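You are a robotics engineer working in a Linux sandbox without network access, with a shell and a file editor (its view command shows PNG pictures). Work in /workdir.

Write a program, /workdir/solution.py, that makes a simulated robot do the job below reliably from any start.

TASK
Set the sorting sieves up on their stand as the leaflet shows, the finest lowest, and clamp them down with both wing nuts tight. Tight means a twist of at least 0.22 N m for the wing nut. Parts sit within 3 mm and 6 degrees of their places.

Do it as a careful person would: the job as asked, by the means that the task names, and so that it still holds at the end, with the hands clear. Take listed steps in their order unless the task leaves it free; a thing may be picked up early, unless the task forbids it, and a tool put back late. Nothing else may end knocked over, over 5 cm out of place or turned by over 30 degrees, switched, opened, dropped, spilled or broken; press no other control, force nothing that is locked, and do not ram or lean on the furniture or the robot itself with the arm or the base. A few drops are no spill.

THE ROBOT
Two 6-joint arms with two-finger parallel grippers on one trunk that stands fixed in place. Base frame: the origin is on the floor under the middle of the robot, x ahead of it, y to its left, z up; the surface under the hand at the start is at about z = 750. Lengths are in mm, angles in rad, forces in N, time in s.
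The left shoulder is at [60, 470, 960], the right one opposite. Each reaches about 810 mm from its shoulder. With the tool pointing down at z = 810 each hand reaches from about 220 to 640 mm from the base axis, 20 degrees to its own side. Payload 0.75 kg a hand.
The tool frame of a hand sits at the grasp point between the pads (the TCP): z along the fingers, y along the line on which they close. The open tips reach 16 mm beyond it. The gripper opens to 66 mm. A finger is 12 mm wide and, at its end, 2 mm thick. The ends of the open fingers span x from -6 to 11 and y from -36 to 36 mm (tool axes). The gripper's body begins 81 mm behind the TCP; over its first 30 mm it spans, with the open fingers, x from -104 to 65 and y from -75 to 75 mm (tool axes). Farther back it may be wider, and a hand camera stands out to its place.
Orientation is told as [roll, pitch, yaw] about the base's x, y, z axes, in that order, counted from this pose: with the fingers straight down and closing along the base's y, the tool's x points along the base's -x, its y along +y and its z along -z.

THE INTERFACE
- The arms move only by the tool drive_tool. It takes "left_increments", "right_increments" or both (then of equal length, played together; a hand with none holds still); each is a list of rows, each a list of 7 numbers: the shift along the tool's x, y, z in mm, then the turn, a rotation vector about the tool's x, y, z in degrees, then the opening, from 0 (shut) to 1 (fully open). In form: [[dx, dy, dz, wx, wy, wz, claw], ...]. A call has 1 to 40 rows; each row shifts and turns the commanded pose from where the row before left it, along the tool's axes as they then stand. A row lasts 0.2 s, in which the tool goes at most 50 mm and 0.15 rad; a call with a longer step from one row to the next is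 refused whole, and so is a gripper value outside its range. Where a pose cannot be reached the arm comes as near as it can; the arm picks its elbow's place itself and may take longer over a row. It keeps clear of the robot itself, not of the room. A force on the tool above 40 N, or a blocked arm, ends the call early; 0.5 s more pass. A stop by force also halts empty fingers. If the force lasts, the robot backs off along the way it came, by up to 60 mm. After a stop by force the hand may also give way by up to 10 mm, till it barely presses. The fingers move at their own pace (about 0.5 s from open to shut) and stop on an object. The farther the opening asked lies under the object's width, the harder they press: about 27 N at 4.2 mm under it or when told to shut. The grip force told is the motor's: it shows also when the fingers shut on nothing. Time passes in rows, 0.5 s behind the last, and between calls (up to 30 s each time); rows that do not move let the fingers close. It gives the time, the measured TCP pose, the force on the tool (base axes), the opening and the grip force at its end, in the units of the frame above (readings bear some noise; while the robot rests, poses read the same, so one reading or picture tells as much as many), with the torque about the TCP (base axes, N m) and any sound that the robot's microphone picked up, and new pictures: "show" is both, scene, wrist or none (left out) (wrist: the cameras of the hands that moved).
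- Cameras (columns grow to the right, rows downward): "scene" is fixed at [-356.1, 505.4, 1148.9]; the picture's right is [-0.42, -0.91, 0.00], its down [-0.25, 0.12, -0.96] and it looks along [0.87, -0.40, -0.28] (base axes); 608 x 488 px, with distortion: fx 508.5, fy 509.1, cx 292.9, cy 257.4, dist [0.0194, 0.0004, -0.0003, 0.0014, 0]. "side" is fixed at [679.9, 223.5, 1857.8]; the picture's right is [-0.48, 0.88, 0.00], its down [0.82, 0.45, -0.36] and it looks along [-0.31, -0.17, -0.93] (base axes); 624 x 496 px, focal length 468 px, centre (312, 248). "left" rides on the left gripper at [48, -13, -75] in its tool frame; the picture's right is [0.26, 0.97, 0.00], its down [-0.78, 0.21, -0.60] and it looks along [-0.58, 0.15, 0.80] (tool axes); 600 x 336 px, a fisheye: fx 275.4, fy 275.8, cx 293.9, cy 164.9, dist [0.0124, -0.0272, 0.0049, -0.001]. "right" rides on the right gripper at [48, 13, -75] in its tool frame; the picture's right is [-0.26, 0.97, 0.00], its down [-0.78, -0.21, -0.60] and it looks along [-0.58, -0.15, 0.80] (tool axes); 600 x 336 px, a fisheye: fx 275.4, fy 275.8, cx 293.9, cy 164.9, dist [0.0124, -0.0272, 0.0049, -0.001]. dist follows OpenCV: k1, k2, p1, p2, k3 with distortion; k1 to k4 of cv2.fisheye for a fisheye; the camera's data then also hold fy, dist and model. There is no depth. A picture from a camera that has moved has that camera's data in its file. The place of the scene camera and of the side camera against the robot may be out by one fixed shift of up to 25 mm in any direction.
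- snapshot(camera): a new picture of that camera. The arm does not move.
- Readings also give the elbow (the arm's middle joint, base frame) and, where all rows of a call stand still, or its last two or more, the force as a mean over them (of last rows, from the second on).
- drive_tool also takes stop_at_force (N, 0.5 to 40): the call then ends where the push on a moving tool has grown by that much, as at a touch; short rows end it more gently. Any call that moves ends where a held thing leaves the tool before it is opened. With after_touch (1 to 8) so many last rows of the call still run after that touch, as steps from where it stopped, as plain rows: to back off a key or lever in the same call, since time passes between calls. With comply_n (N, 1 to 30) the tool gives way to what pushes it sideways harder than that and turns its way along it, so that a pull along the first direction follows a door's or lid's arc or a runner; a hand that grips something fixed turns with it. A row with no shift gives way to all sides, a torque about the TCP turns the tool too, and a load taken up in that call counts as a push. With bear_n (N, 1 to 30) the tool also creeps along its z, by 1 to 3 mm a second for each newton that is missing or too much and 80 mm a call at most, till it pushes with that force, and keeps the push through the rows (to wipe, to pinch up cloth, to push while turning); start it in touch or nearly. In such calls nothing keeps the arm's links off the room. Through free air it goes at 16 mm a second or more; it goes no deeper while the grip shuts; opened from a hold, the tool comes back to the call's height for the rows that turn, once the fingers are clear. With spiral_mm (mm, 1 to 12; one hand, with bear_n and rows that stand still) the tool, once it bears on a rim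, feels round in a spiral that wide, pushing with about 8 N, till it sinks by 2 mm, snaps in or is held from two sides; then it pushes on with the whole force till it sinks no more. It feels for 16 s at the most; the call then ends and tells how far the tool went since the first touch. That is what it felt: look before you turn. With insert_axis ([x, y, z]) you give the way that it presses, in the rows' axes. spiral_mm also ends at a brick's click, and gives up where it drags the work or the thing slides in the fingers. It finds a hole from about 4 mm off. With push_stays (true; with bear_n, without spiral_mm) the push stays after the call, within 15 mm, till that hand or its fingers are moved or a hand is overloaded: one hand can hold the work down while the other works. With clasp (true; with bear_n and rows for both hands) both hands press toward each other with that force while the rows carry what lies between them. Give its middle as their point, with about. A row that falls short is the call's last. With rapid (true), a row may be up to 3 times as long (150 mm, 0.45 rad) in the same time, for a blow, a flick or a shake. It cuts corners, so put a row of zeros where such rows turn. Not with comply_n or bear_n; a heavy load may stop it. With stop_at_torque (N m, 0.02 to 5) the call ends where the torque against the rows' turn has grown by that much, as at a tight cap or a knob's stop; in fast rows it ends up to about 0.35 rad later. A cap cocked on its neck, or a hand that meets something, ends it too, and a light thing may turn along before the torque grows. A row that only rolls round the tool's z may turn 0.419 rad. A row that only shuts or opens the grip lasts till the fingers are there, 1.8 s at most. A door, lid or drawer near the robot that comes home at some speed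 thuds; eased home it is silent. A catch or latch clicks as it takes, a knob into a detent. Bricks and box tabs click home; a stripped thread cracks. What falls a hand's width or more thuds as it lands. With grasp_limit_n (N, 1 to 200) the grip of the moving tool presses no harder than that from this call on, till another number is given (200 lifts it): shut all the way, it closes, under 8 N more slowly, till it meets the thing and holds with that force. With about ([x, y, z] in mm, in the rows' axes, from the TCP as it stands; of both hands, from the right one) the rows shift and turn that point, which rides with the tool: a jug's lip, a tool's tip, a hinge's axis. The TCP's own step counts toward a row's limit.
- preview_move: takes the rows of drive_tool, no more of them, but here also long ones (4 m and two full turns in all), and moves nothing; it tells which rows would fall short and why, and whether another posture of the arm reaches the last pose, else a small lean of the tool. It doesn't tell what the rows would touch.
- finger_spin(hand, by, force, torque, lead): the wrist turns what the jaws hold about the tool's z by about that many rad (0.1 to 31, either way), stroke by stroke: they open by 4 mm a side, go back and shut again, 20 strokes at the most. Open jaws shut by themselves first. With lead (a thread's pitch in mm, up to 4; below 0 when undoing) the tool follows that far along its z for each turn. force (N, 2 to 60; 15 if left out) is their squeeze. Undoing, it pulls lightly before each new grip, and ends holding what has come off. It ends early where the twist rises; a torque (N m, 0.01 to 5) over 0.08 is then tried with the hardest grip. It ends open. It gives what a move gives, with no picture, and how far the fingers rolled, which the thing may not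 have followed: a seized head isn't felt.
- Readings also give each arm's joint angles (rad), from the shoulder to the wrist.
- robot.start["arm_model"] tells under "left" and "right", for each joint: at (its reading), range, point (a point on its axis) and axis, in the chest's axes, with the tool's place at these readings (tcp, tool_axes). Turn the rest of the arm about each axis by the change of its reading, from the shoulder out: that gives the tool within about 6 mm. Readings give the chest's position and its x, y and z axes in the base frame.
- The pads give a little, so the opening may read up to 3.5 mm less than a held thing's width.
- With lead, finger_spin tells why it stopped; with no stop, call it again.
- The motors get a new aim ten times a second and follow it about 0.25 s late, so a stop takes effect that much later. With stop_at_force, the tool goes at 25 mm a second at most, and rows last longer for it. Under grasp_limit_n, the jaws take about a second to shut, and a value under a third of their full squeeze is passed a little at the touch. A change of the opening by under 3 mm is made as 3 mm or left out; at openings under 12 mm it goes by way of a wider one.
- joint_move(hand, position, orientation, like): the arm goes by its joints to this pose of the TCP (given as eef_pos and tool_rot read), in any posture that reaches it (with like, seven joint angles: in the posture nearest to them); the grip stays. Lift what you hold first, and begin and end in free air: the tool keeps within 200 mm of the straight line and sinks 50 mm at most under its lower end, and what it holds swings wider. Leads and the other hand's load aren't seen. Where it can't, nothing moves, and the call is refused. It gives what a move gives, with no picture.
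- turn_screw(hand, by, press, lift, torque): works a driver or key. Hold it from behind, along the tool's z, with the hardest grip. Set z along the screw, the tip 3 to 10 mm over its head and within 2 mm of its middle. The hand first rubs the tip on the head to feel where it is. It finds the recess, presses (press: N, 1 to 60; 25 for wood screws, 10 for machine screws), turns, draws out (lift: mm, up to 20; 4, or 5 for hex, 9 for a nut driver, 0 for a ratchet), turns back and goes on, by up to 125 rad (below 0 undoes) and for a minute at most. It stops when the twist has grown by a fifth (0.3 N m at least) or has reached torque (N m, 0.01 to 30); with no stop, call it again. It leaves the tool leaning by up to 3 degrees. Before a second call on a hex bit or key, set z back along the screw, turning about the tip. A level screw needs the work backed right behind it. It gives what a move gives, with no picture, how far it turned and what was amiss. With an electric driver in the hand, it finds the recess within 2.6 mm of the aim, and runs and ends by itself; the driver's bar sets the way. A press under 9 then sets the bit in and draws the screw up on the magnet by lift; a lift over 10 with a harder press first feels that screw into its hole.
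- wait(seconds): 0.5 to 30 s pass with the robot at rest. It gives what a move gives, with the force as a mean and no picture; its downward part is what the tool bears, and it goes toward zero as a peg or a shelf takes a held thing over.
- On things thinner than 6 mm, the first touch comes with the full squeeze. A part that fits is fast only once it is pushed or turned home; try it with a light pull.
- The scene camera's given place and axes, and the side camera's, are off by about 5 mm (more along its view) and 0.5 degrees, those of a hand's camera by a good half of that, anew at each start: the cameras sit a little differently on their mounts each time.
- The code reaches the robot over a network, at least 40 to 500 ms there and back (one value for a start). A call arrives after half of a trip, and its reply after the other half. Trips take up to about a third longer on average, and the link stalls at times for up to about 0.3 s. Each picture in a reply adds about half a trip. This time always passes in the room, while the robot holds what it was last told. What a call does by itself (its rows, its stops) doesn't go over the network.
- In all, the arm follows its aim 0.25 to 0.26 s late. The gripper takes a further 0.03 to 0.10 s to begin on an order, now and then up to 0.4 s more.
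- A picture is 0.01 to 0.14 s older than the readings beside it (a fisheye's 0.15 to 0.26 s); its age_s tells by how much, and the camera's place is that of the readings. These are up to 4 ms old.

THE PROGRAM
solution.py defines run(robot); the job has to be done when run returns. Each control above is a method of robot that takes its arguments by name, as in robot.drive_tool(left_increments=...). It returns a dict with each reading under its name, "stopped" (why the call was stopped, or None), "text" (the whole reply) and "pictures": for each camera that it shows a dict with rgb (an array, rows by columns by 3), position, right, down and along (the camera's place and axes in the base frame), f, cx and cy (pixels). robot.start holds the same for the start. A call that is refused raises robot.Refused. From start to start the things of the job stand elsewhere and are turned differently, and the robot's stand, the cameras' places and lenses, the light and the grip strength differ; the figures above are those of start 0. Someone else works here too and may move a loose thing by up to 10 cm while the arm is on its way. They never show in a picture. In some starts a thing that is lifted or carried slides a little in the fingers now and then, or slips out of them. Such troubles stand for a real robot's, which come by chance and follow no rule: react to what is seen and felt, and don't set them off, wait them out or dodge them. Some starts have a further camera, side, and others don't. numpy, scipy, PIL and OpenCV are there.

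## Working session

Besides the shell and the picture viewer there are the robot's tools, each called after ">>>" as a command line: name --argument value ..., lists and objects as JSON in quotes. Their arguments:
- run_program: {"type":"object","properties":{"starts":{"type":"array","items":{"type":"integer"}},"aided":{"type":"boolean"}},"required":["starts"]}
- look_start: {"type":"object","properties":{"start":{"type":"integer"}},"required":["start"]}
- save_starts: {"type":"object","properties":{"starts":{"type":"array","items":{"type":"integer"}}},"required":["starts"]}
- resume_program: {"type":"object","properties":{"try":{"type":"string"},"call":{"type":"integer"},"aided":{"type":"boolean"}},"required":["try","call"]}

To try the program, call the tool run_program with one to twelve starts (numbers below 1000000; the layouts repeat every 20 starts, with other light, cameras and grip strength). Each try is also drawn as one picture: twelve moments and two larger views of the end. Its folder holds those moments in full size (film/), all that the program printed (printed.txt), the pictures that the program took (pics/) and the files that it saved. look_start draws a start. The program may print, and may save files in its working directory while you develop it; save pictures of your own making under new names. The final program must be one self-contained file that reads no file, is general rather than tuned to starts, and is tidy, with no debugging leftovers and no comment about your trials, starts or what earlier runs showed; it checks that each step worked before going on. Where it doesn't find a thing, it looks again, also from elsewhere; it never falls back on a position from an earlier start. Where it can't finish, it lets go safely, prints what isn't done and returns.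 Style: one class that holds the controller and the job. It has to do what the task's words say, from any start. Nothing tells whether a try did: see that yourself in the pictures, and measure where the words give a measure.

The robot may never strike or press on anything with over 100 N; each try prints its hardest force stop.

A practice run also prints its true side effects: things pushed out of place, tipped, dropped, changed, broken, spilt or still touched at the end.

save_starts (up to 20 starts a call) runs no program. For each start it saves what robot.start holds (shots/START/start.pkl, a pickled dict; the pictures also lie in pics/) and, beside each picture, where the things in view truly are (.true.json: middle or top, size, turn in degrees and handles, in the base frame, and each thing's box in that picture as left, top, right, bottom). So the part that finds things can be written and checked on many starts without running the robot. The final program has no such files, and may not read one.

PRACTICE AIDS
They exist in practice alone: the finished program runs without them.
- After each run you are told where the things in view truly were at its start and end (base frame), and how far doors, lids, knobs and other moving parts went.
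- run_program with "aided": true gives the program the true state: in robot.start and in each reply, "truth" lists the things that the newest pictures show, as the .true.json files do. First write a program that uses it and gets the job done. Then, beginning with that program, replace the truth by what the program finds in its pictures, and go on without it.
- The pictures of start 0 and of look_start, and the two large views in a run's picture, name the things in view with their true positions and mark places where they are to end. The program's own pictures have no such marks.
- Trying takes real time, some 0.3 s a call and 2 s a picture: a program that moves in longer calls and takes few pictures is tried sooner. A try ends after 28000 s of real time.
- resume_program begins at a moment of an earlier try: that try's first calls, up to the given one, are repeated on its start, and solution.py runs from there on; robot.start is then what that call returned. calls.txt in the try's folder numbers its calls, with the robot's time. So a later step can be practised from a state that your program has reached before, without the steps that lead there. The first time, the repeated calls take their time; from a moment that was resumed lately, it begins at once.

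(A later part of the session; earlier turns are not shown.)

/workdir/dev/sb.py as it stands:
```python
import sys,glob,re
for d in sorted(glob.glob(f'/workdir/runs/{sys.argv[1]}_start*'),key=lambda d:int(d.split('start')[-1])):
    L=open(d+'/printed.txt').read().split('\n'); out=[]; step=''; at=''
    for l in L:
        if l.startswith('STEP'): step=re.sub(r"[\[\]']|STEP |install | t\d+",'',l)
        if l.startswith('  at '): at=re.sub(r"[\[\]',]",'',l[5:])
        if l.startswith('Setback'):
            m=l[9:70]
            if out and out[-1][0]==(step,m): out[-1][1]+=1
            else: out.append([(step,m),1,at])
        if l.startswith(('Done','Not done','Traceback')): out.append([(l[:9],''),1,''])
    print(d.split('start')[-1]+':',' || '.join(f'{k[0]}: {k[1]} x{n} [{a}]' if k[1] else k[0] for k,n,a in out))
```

```bash
cd /workdir; wc -l src/*.py; python3 dev/sb.py 034 | cut -c1-220 | head -80
```

```text
  210 src/a_geom.py
  117 src/b_solids.py
   77 src/c_models.py
  247 src/d_vision.py
   83 src/d_w.py
  144 src/e_plan.py
  221 src/f_core.py
  157 src/g_move.py
  194 src/h_find.py
  191 src/i_job.py
   76 src/j_stand.py
  170 src/k_clamp.py
   54 src/m_run.py
 1941 total
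52: wing nut: the right arm was stopped: stopped in row 10 (right hand): th x1 [install <genexpr> advance set_down set_down travel follow follow play play c236 t468] || wing nut: the right arm was stopped: stopped in row
53: medium sieve: the medium sieve is no longer where it was. x1 [install <genexpr> advance pick pick confirm confirm c95 t186] || Done: the
54: catch pan: the catch pan does not go into its place. x1 [install <genexpr> advance insert c108 t200] || wing nut: the right hand has no hold of the wing nut. x1 [install <genexpr> advance pick pick check_grip c463 t9
55: clamp yoke: the right arm was stopped: stopped in row 4 (right hand): the x1 [install <genexpr> advance pick pick glide follow follow play play c209 t347] || wing nut: the right arm was stopped: stopped in row 4 (rig
56: wing nut: no way to take the wing nut. x3 [install <genexpr> advance relay_move c288 t613] || screw wing nut, True: the stand is no longer where it was. x6 [screw attend_to brace reach_for check_stand c766 t1735] || 
57: fine sieve: the stand is no longer where it was. x1 [install <genexpr> advance insert check_stand c66 t170] || draw_stand_near : the left arm was stopped: stopped in row 3 (left hand): the h x1 [draw_stand_near slide
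58: wing nut: the right arm was stopped: stopped in row 26 (right hand): th x1 [install <genexpr> advance set_down set_down travel follow follow play play c331 t658] || Done: the
59: sieve lid: the left arm was stopped: stopped in row 4 (left hand): the h x1 [install <genexpr> advance pick pick glide follow follow play play c167 t339] || Done: the
61: wing nut: the wing nut is no longer where it was. x1 [install <genexpr> advance pick pick confirm confirm c346 t604] || put_stand_back : the stand is no longer where it was. x1 [put_stand_back slide_stand check_stand
64: fine sieve: the fine sieve is no longer where it was. x1 [install <genexpr> advance pick pick confirm confirm c58 t125] || wing nut: no way to take the wing nut. x2 [install <genexpr> advance relay_move c360 t679] ||
67: draw_stand_near : the left arm was stopped: stopped in row 5 (left hand): the f x1 [draw_stand_near slide_stand reach_for glide follow follow play play c373 t713] || draw_stand_near : the left arm was stopped: stoppe
68: Done: the
```

```bash
cd /workdir; pkill top; cat src/e_plan.py src/f_core.py
```

```text
# ---------------------------------------------------------------- planning

OPENING = {'sieve': 26.0, 'lid': 40.0, 'yoke': 54.0, 'nut': 42.0}
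ROUND = ('sieve', 'lid')
APPROACH = 45.0
# A nut is turned with the fingers part open: set down beside its hub, each one pushes a wing round.
PINS, PINS_IN, PINS_OUT = np.array([3.3, 0.0, 11.0]), 14.0, 34.0
RUNNING_OPENING, TIGHTENING_OPENING = 22.5, 17.5
FREE_PLAY, LAST_ROLL = 51 * DEG, 2.8
LONGEST_STROKE = 150 * DEG  # under half a turn, so that the wings show how far the nut went
SNUG_TURNS = 5.75  # just short of the yoke, which one nut alone would only tip
TIGHT, BRACE_FORCE = 0.34, 18.0  # N m on top of a free nut's torque, and N
EASY_REACH = 580.0  # from a shoulder to a nut over which the hand stands nearly upright
PAD_MIDDLE, ROD_OPENING = np.array([3.0, 0.0, 7.0]), 22.0
WORK_AREA, BETWEEN_HANDS = np.array([[450.0, 0.0, BOARD_TOP], [370.0, 0.0, BOARD_TOP]])
FIRST_LOOK = {hand: pose(hand_axes(0.26 * side, -0.14, 0.0), (290, 150 * side, 1050)) for hand, side in SIDE.items()}
# From where the left hand looks the board over: its place on the board's axes, then yaw, lean and heading in degrees.
SURVEY = [(-90, 170, 206, 65, 22, -60), (-100, 180, 206, -60, 15, -45), (-170, 300, 201, -75, 0, 0),
          (-50, 240, 201, 0, 30, -135), (-200, 150, 261, -15, 20, -45)]
REST = {hand: pose(hand_axes(-0.5 * side), (320, 330 * side, 1000)) for hand, side in SIDE.items()}


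def tips_at(point, R):
    return pose(R, np.asarray(point, float) - R @ FINGERTIP)


def is_lying(T):
    return T[2, 2] < 0.8


def lying_grasps(T):
    """Grasps of a lying nut, by its wing tips or else its hub's ends, the fingers' corners on the ground."""
    def corner_at(point, R):
        return tips_at(point - 4.5 * math.tanh(3 * R[:, 0] @ down) * R[:, 0], R)

    down, ground = -T[2, :3], lowest(NUT, T)
    across = unit(down * [0, 1, 1])
    low_tip = WING_TIP * [1.12 * np.sign(down[0]), 1, 1]
    past_tips = WING_TIP[2] * Z + min(5.0, 0.5 + carry(T, low_tip)[2] - ground) * across
    under_hub = 6 * Z + (carry(T, 6 * Z)[2] - ground) * down
    for lean, flip in itertools.product(np.arange(-180, 180, 7.5) * DEG, (0, math.pi)):
        R = hand_axes(90 * DEG, lean) @ turn(flip * Z)
        if R[:, 2] @ across > 0.65:
            for share, dislike in ((0.5, 0), (0.75, 2), (1.0, 6))[:3 if abs(down[0]) > 0.15 else 1]:
                levelled = pose(turn(share * np.cross(across, down)), low_tip) @ shifted(corner_at(past_tips, R), -low_tip)
                yield levelled, dislike + (R[:, 0] @ down) ** 2, 34.0
        for skew in np.arange(-60, 61, 15) * DEG if abs(lean) < 50 * DEG else ():
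            R = T[:3, :3].T @ hand_axes(heading(T[:3, 2]) + 90 * DEG + flip + skew, lean)
            yield corner_at(under_hub, R), 1 + 20 * down[2] ** 2 + lean ** 2 + 8 * skew ** 2, 14.3


def grasps(part):
    """Tool poses, in a part's own frame, that hold it, with how little each is liked and the width held."""
    if part.kind == 'nut' and is_lying(part.T):
        yield from lying_grasps(part.T)
        return
    for lean in np.arange(-50, 51, 10) * DEG:
        R = hand_axes(90 * DEG if part.kind in ('yoke', 'nut') else 0.0, lean)
        if part.kind == 'sieve':
            for side in (-1, 1):
                point = (9 * math.sin(lean), side * (SIEVE_RADIUS - 1.5), SIEVE_HEIGHT - 15 * math.cos(lean))
                yield tips_at(point, R), lean ** 2, 2.5
        elif part.kind == 'lid':
            yield tips_at(20 * Z + 4 * R[:, 2], R), lean ** 2, 2 * KNOB_RADIUS
        elif part.kind == 'yoke' and is_lying(part.T):
            for T in turned_about(pose(turn(np.sign(part.T[2, 0]) * 90 * DEG * Y), YOKE_HEIGHT / 2 * Z), 2):
                yield T @ tips_at(4 * Z, R), lean ** 2, YOKE_HEIGHT
        elif part.kind == 'yoke':
            for along in (-45, -30, 0, 30, 45):
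                yield tips_at((0, along, 1.5 + 5 * abs(math.sin(lean))), R), lean ** 2 + (along / 50) ** 2, 2 * YOKE_HALF[0]
        else:
            yield tips_at(WING_TIP[2] * Z + 6 * R[:, 2], R), lean ** 2, 34.0


def turned_about(T, count=24):
    """T turned about its own z in so many even steps."""
    return [T @ upright((0, 0, 0), 2 * math.pi * k / count) for k in range(count)]


def alike(part):
    """The poses that a part may as well be taken to have."""
    return turned_about(part.T, 24 if part.kind in ROUND else 1 if is_lying(part.T) else 2)


def parking_poses(part, spot, R):
    """Poses in which a part touches the board at a spot, tilted as by R and turned every way."""
    return [resting(part.pieces, turn(yaw * Z) @ R, spot, BOARD_TOP) for yaw in np.arange(0, 360, 20) * DEG]


def backed_off(T, distance=APPROACH):
    """The tool pose from which T is approached: back along the fingers and up."""
    return shifted(T, distance * unit(Z - T[:3, 2]))


def within_reach(hand, T):
    return norm(T[:3, 3] - WRIST_TO_TCP * T[:3, 2] - SHOULDER[hand]) < UPPER_ARM + FOREARM + 25


def strain(q):
    """How awkward a posture is: without end outside the joints' ranges, great near their ends."""
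    if joint_room(q) < 0:
        return math.inf
    return float(np.exp(-np.minimum(q - JOINT_LOW, JOINT_HIGH - q) / [0.1, 0.1, 0.35, 0.2, 0.2, 0.1]).sum())


def stride(a, b):
    """The length of a move between two postures, in mm of the hand's way or their like in turning."""
    return norm((b - a) * [500, 500, 400, 280, 280, 280])


def stopovers(hand, q):
    """The posture q, and others that have the hand higher or nearer to the robot."""
    T = tool_pose(hand, q)
    inward = compass(heading(SHOULDER[hand] - T[:3, 3]))
    shifts = itertools.product((0, 50, 110, 175), (0, 50, 100), (0, 90))
    others = [joints_at(hand, shifted(T, up * Z - back * X + near * inward)) for up, back, near in shifts][1:]
    return [q] + [other for other in others if joint_room(other) > 0]


def paced(postures, pace):
    """One posture for each row along a way through these."""
    marks = np.cumsum([0] + [stride(a, b) + 1e-6 for a, b in zip(postures, postures[1:])])
    at = eased(marks[-1], pace) * marks[-1]
    return list(np.stack([np.interp(at, marks, joint) for joint in np.transpose(postures)], 1))


def doubt_at_rest(thing, shift):
    """The covariance of a resting thing's pose."""
    doubt = spread((shift, shift, 0.3), (0.005, 0.005, 1e-4 if thing.kind in ROUND else 0.08))
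    if thing.kind == 'nut':
        return doubt + spread(0, (0, 0, 0.1), thing.T[:3, :3])
    return doubt + doubt_in_hand(thing, 1.0) if norm(thing.T[:2, 2]) > 0.03 else doubt


def doubt_in_hand(part, shift):
    return spread(shift, np.array([1, 1, 0.01 if part.kind in ROUND else 1]) * shift / 35, part.T[:3, :3])


def standing_proud(part, seat):
    """How far the highest point of a part's foot stands over its seat."""
    radius = max(norm(corner[:2]) for corner in part.pieces[0].corners)
    return part.T[2, 3] - seat[2, 3] + min(radius, SIEVE_RADIUS) * norm(part.T[:2, 2])


# ---------------------------------------------------------------- the controller

class Setback(Exception):
    """A step did not work out."""


class SieveJob:
    """Drives both arms, keeps track of the things and does the job."""

    def __init__(self, robot):
        self.robot = robot
        self.board = Record(name='board', kind='board', pieces=BOARD, T=upright(WORK_AREA))
        self.stand = Record(name='stand', kind='stand', pieces=STAND)
        self.things, self.nuts, self.stack_offset = [self.board], {}, np.zeros(3)
        self.loose, self.spots, self.surveys, self.stand_place = kit(), [], 0, STAND_ON_BOARD
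        self.arms = {hand: Record(
            claw=1.0, held=None, mount=MOUNT[hand], wood=USUAL_WOOD, last_seen=None,
            lag={way: -way * FRICTION_LAG for way in (1, -1)}, aim=None,
            errors=np.zeros(24), cov=np.diag(ARM_ERRORS ** 2)) for hand in HANDS}
        self.read(robot.start)

    # ------------------------------------------------------------ where the hands are

    def read(self, reply):
        self.reply = reply
        for hand, arm in self.arms.items():
            R = Rotation.from_euler('xyz', reply[hand + '_tool_rot']).as_matrix() @ hand_axes(0.0)
            arm.read = pose(R, reply[hand + '_eef_pos'])
            arm.q = joints_at(hand, arm.read)
            arm.opening = reply[hand + '_grip_width']
            arm.force = np.array(reply.get(hand + '_mean force', reply[hand + '_ft_force']))
            arm.moment = np.array(reply[hand + '_moment'])

    def camera(self, hand, q=None):
        """The true pose of a hand's camera at these joint readings."""
        arm = self.arms[hand]
        foot, joints, mount, rest = arm.errors.reshape(4, 6)
        shoulder = pose(p=SHOULDER[hand])
        T = nudged(shoulder, foot) @ inverse(shoulder) @ tool_pose(hand, (arm.q if q is None else q) + joints)
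        return nudged(T @ MOUNT[hand] @ nudged(pose(), mount), rest)

    def tool(self, hand, q=None):
        return self.camera(hand, q) @ inverse(self.arms[hand].mount)

    def solids(self, hand):
        return hand_solids(hand, self.tool(hand), self.arms[hand].opening)

    def joints_for(self, hand, T):
        """The joint readings at which the tool truly has the pose T."""
        arm = self.arms[hand]
        foot, joints, mount, rest = arm.errors.reshape(4, 6)
        shoulder = pose(p=SHOULDER[hand])
        flange = nudged(T @ arm.mount, -rest) @ inverse(MOUNT[hand] @ nudged(pose(), mount))
        return joints_at(hand, shoulder @ inverse(nudged(shoulder, foot)) @ flange) - joints

    # ------------------------------------------------------------ looking

    def picture(self, hand):
        arm, shot = self.arms[hand], self.robot.snapshot(camera=hand)['pictures'][hand]
        view = arm.view = new_view(shot, self.camera(hand), arm.wood)
        view.hand, view.q = hand, arm.q
        for parts, grown in ((self.solids(hand)[:2], 0.8), (self.solids(OTHER[hand]), 3.0)):
            view.hands += [(pieces, inverse(view.T) @ T, grown) for pieces, T in parts]
        return view

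    def find_fingers(self, hand, views):
        """Find how the camera sits on the hand from pictures that show the fingers wide open."""
        blend = Record(**vars(views[0]))
        blend.rgb, blend.T, blend.hands = np.mean([view.rgb for view in views], axis=0), MOUNT[hand], []
        fingers = [Record(pieces=pieces, T=T) for pieces, T in hand_solids(hand, pose(), FULL_OPENING)[:2]]
        pairs = [(blend, Record(pieces=one.pieces[:1], T=one.T)) for one in fingers]
        self.arms[hand].mount = fit_pose(blend, spread(3, 0.003), pairs, fingers, 4).T
        for view in views:
            view.hands[:2] = [(one.pieces, inverse(blend.T) @ one.T, 0.8) for one in fingers]

    def camera_doubt(self, view):
        """How a view's pose depends on its arm's errors, and its covariance."""
        hand, arm, T = view.hand, self.arms[view.hand], view.T
        if arm.last_seen is not None:
            kept = np.r_[np.ones(18), np.full(6, math.exp(-0.03 - norm(view.q - arm.last_seen) / 0.5))]
            arm.errors = arm.errors * kept
            arm.cov = arm.cov * np.outer(kept, kept) + np.diag((1 - kept ** 2) * ARM_ERRORS ** 2)
        arm.last_seen = view.q
        H = np.hstack([lever(T[:3, 3] - SHOULDER[hand]), jacobian(hand, view.q + arm.errors[6:12], T[:3, 3]),
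                       block_diag(T[:3, :3], T[:3, :3]), np.eye(6)])
        return H, H @ arm.cov @ H.T

    def calibrate(self, view, H, before, after):
        """Learn the arm's errors from where a picture was truly taken."""
        arm = self.arms[view.hand]
        gain = arm.cov @ H.T @ np.linalg.inv(before)
        for _ in range(3):
            arm.errors = arm.errors + gain @ gap(self.camera(view.hand, view.q), view.T)
        arm.cov = arm.cov - gain @ (before - after) @ gain.T

    def note_wood(self, view):
        grid = ground_grid(self.board.T, np.arange(-100, 101, 10), np.arange(-305, 306, 10), BOARD_TOP).reshape(-1, 3)
        seen = grid[in_sight(view, grid, self.things[1:])]
        if len(seen) > 60:
            view.wood = self.arms[view.hand].wood = np.median(sample(view, project(view, seen)[None])[0], axis=0)

    def place_stand(self, T):
        """Note the stand's pose, level on the board; the nuts on its rods go along."""
        T = upright(np.r_[T[:2, 3], BOARD_TOP], heading(T[:3, 0]))
        for thing in [*self.nuts.values(), self.stand]:
            thing.T = T @ inverse(self.stand.T) @ thing.T

    def track_stand(self, view, cov, drift):
        """Take the stand, which is loose on the board, to have moved if a view fits clearly better so."""
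        movers, pairs = [view, self.stand], [(view, self.board), (view, self.stand)]
        priors = [self.camera(view.hand, view.q), self.stand.T]
        doubt, view.T = spread((drift, drift, 0.01), (1e-5, 1e-5, drift / 70)), priors[0]
        fit_pose(self.stand, doubt, pairs[1:], self.things, 2)
        refine_poses(movers, priors, block_diag(cov, doubt), pairs, self.things)
        view.T = priors[0]
        fit, found, self.stand.T = fit_pose(view, cov, pairs, self.things), self.stand.T, priors[1]
        if fit.share > max(view.fit.share + 0.08, 0.55):
            view.fit = fit
            self.place_stand(found)
        view.T = view.fit.T

    def locate(self, view, drift=0.0):
        """Find where a picture was taken from the board and the stand, which may have drifted."""
        H, cov = self.camera_doubt(view)
        view.T = self.camera(view.hand, view.q)
        self.note_wood(view)
        searches = 4 if np.trace(cov[3:, 3:]) > 0.015 ** 2 else 1
        view.fit = fit_pose(view, cov, [(view, thing) for thing in self.things[:2]], self.things, searches)
        if drift and view.fit.share < 0.75:
            self.track_stand(view, cov, drift)
        if view.fit.share > 0.55 and view.fit.count > 25 * searches:
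            self.calibrate(view, H, cov, view.fit.cov)
        view.T = self.camera(view.hand, view.q)
        return view

    def look(self, hand, drift=0.0):
        return self.locate(self.picture(hand), drift)

    # ------------------------------------------------------------ moving

    def take_over(self, hand):
        """Make the commanded pose known, at the start or after a stop, by setting it where the arm is."""
        arm = self.arms[hand]
        arm.aim = tool_pose(hand, arm.q - sag(hand, arm.q) - (arm.lag[1] + arm.lag[-1]) / 2)
        angles = Rotation.from_matrix(arm.aim[:3, :3] @ hand_axes(0.0)).as_euler('xyz')
        try:
            self.read(self.robot.joint_move(hand=hand, position=arm.aim[:3, 3].tolist(), orientation=angles.tolist()))
        except self.robot.Refused:
            arm.aim = arm.read

    def play(self, hand, aims, harmless=(), **options):
        """Send the commanded pose through these poses; gives the harmless cause of an early stop, if any."""
        arm, rows = self.arms[hand], []
        for aim in aims:
            for step in row_steps(arm.aim, aim):
                move = inverse(arm.aim) @ step
                shift, degrees = move[:3, 3].round(1), (turn_vector(move[:3, :3]) / DEG).round(2)
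                arm.aim = arm.aim @ pose(turn(degrees * DEG), shift)  # the robot rounds its rows like this
                rows.append(np.r_[shift, degrees, arm.claw].tolist())
        for first in range(0, len(rows), 40):
            try:
                self.read(self.robot.drive_tool(**{hand + '_increments': rows[first:first + 40]}, **options))
                stopped = self.reply['stopped']
            except self.robot.Refused as refusal:
                stopped = str(refusal)
            if stopped:
                for one in HANDS:
                    self.take_over(one)
                if not any(cause in stopped for cause in harmless):
                    raise Setback(f'the {hand} arm was stopped: {stopped}')
                return stopped
        return None

    def follow(self, hand, path, learn=True, **options):
        """Go through these joint readings, each joint's aim leading by what its friction holds back."""
        arm, aims, way = self.arms[hand], [], np.zeros(6)
        if min(map(joint_room, path)) < min(joint_room(arm.q), 0) - 0.04:
            raise Setback(f'the {hand} arm does not reach that far')
        for before, q in zip([arm.q] + path, path):
            way = np.where(np.abs(q - before) > 1e-5, np.sign(q - before), way)
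            lag = (arm.lag[1] * (1 + way) + arm.lag[-1] * (1 - way)) / 2
            aims.append(tool_pose(hand, q - sag(hand, q) - lag))
        if len(aims) == 1 and norm(gap(arm.aim, aims[0])[:3]) < LEAST_STEP:
            aims.insert(0, shifted(aims[0], 2 * LEAST_STEP * Z))
        stopped = self.play(hand, aims, **options)
        if learn and not stopped:
            miss = np.clip(arm.q - path[-1], -0.02, 0.02)
            for sign in (1, -1):
                rate = np.r_[0.4 * (way == sign)[:3] + 0.1 * (way == -sign)[:3], [0.2] * 3]
                usual = -sign * FRICTION_LAG
                arm.lag[sign] = np.clip(arm.lag[sign] + rate * miss, usual - 0.012, usual + 0.012)
        return stopped

    def glide(self, hand, T, pace=30.0, **options):
        """Go straight to a tool pose, easing in and out; pace is in mm a row."""
        start = self.tool(hand)
        twist = gap(start, T)
        length = max(norm(twist[:3]), 280 * norm(twist[3:]))
        path = [self.joints_for(hand, nudged(start, twist * share)) for share in eased(length, pace)]
        return self.follow(hand, path, **options)

    def settle(self, hand, T, point=FINGERTIP, slack=(0.6, 1.2, 0.02), tries=5):
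        """Bring a point of the hand to where the pose T puts it, moving as few joints as will do.

        slack is what may remain of the error sideways, in height and in turn."""
        arm = self.arms[hand]
        scale = 1 / np.repeat(slack, (2, 1, 3))
        for attempt in range(tries + 1):
            here = self.tool(hand) @ pose(p=point)
            error = gap(here, T @ pose(p=point)) * scale
            if max(norm(error[:2]), abs(error[2]), norm(error[3:])) < 1:
                return True
            if attempt < tries:
                self.follow(hand, [arm.q + fewest_joints(jacobian(hand, arm.q, here[:3, 3]) * scale[:, None], error)])
        return False

    def fingers(self, hand, opening, **options):
        arm = self.arms[hand]
        arm.claw = float(np.clip(opening / FULL_OPENING, 0, 1))
        self.play(hand, [arm.aim], **options)
```

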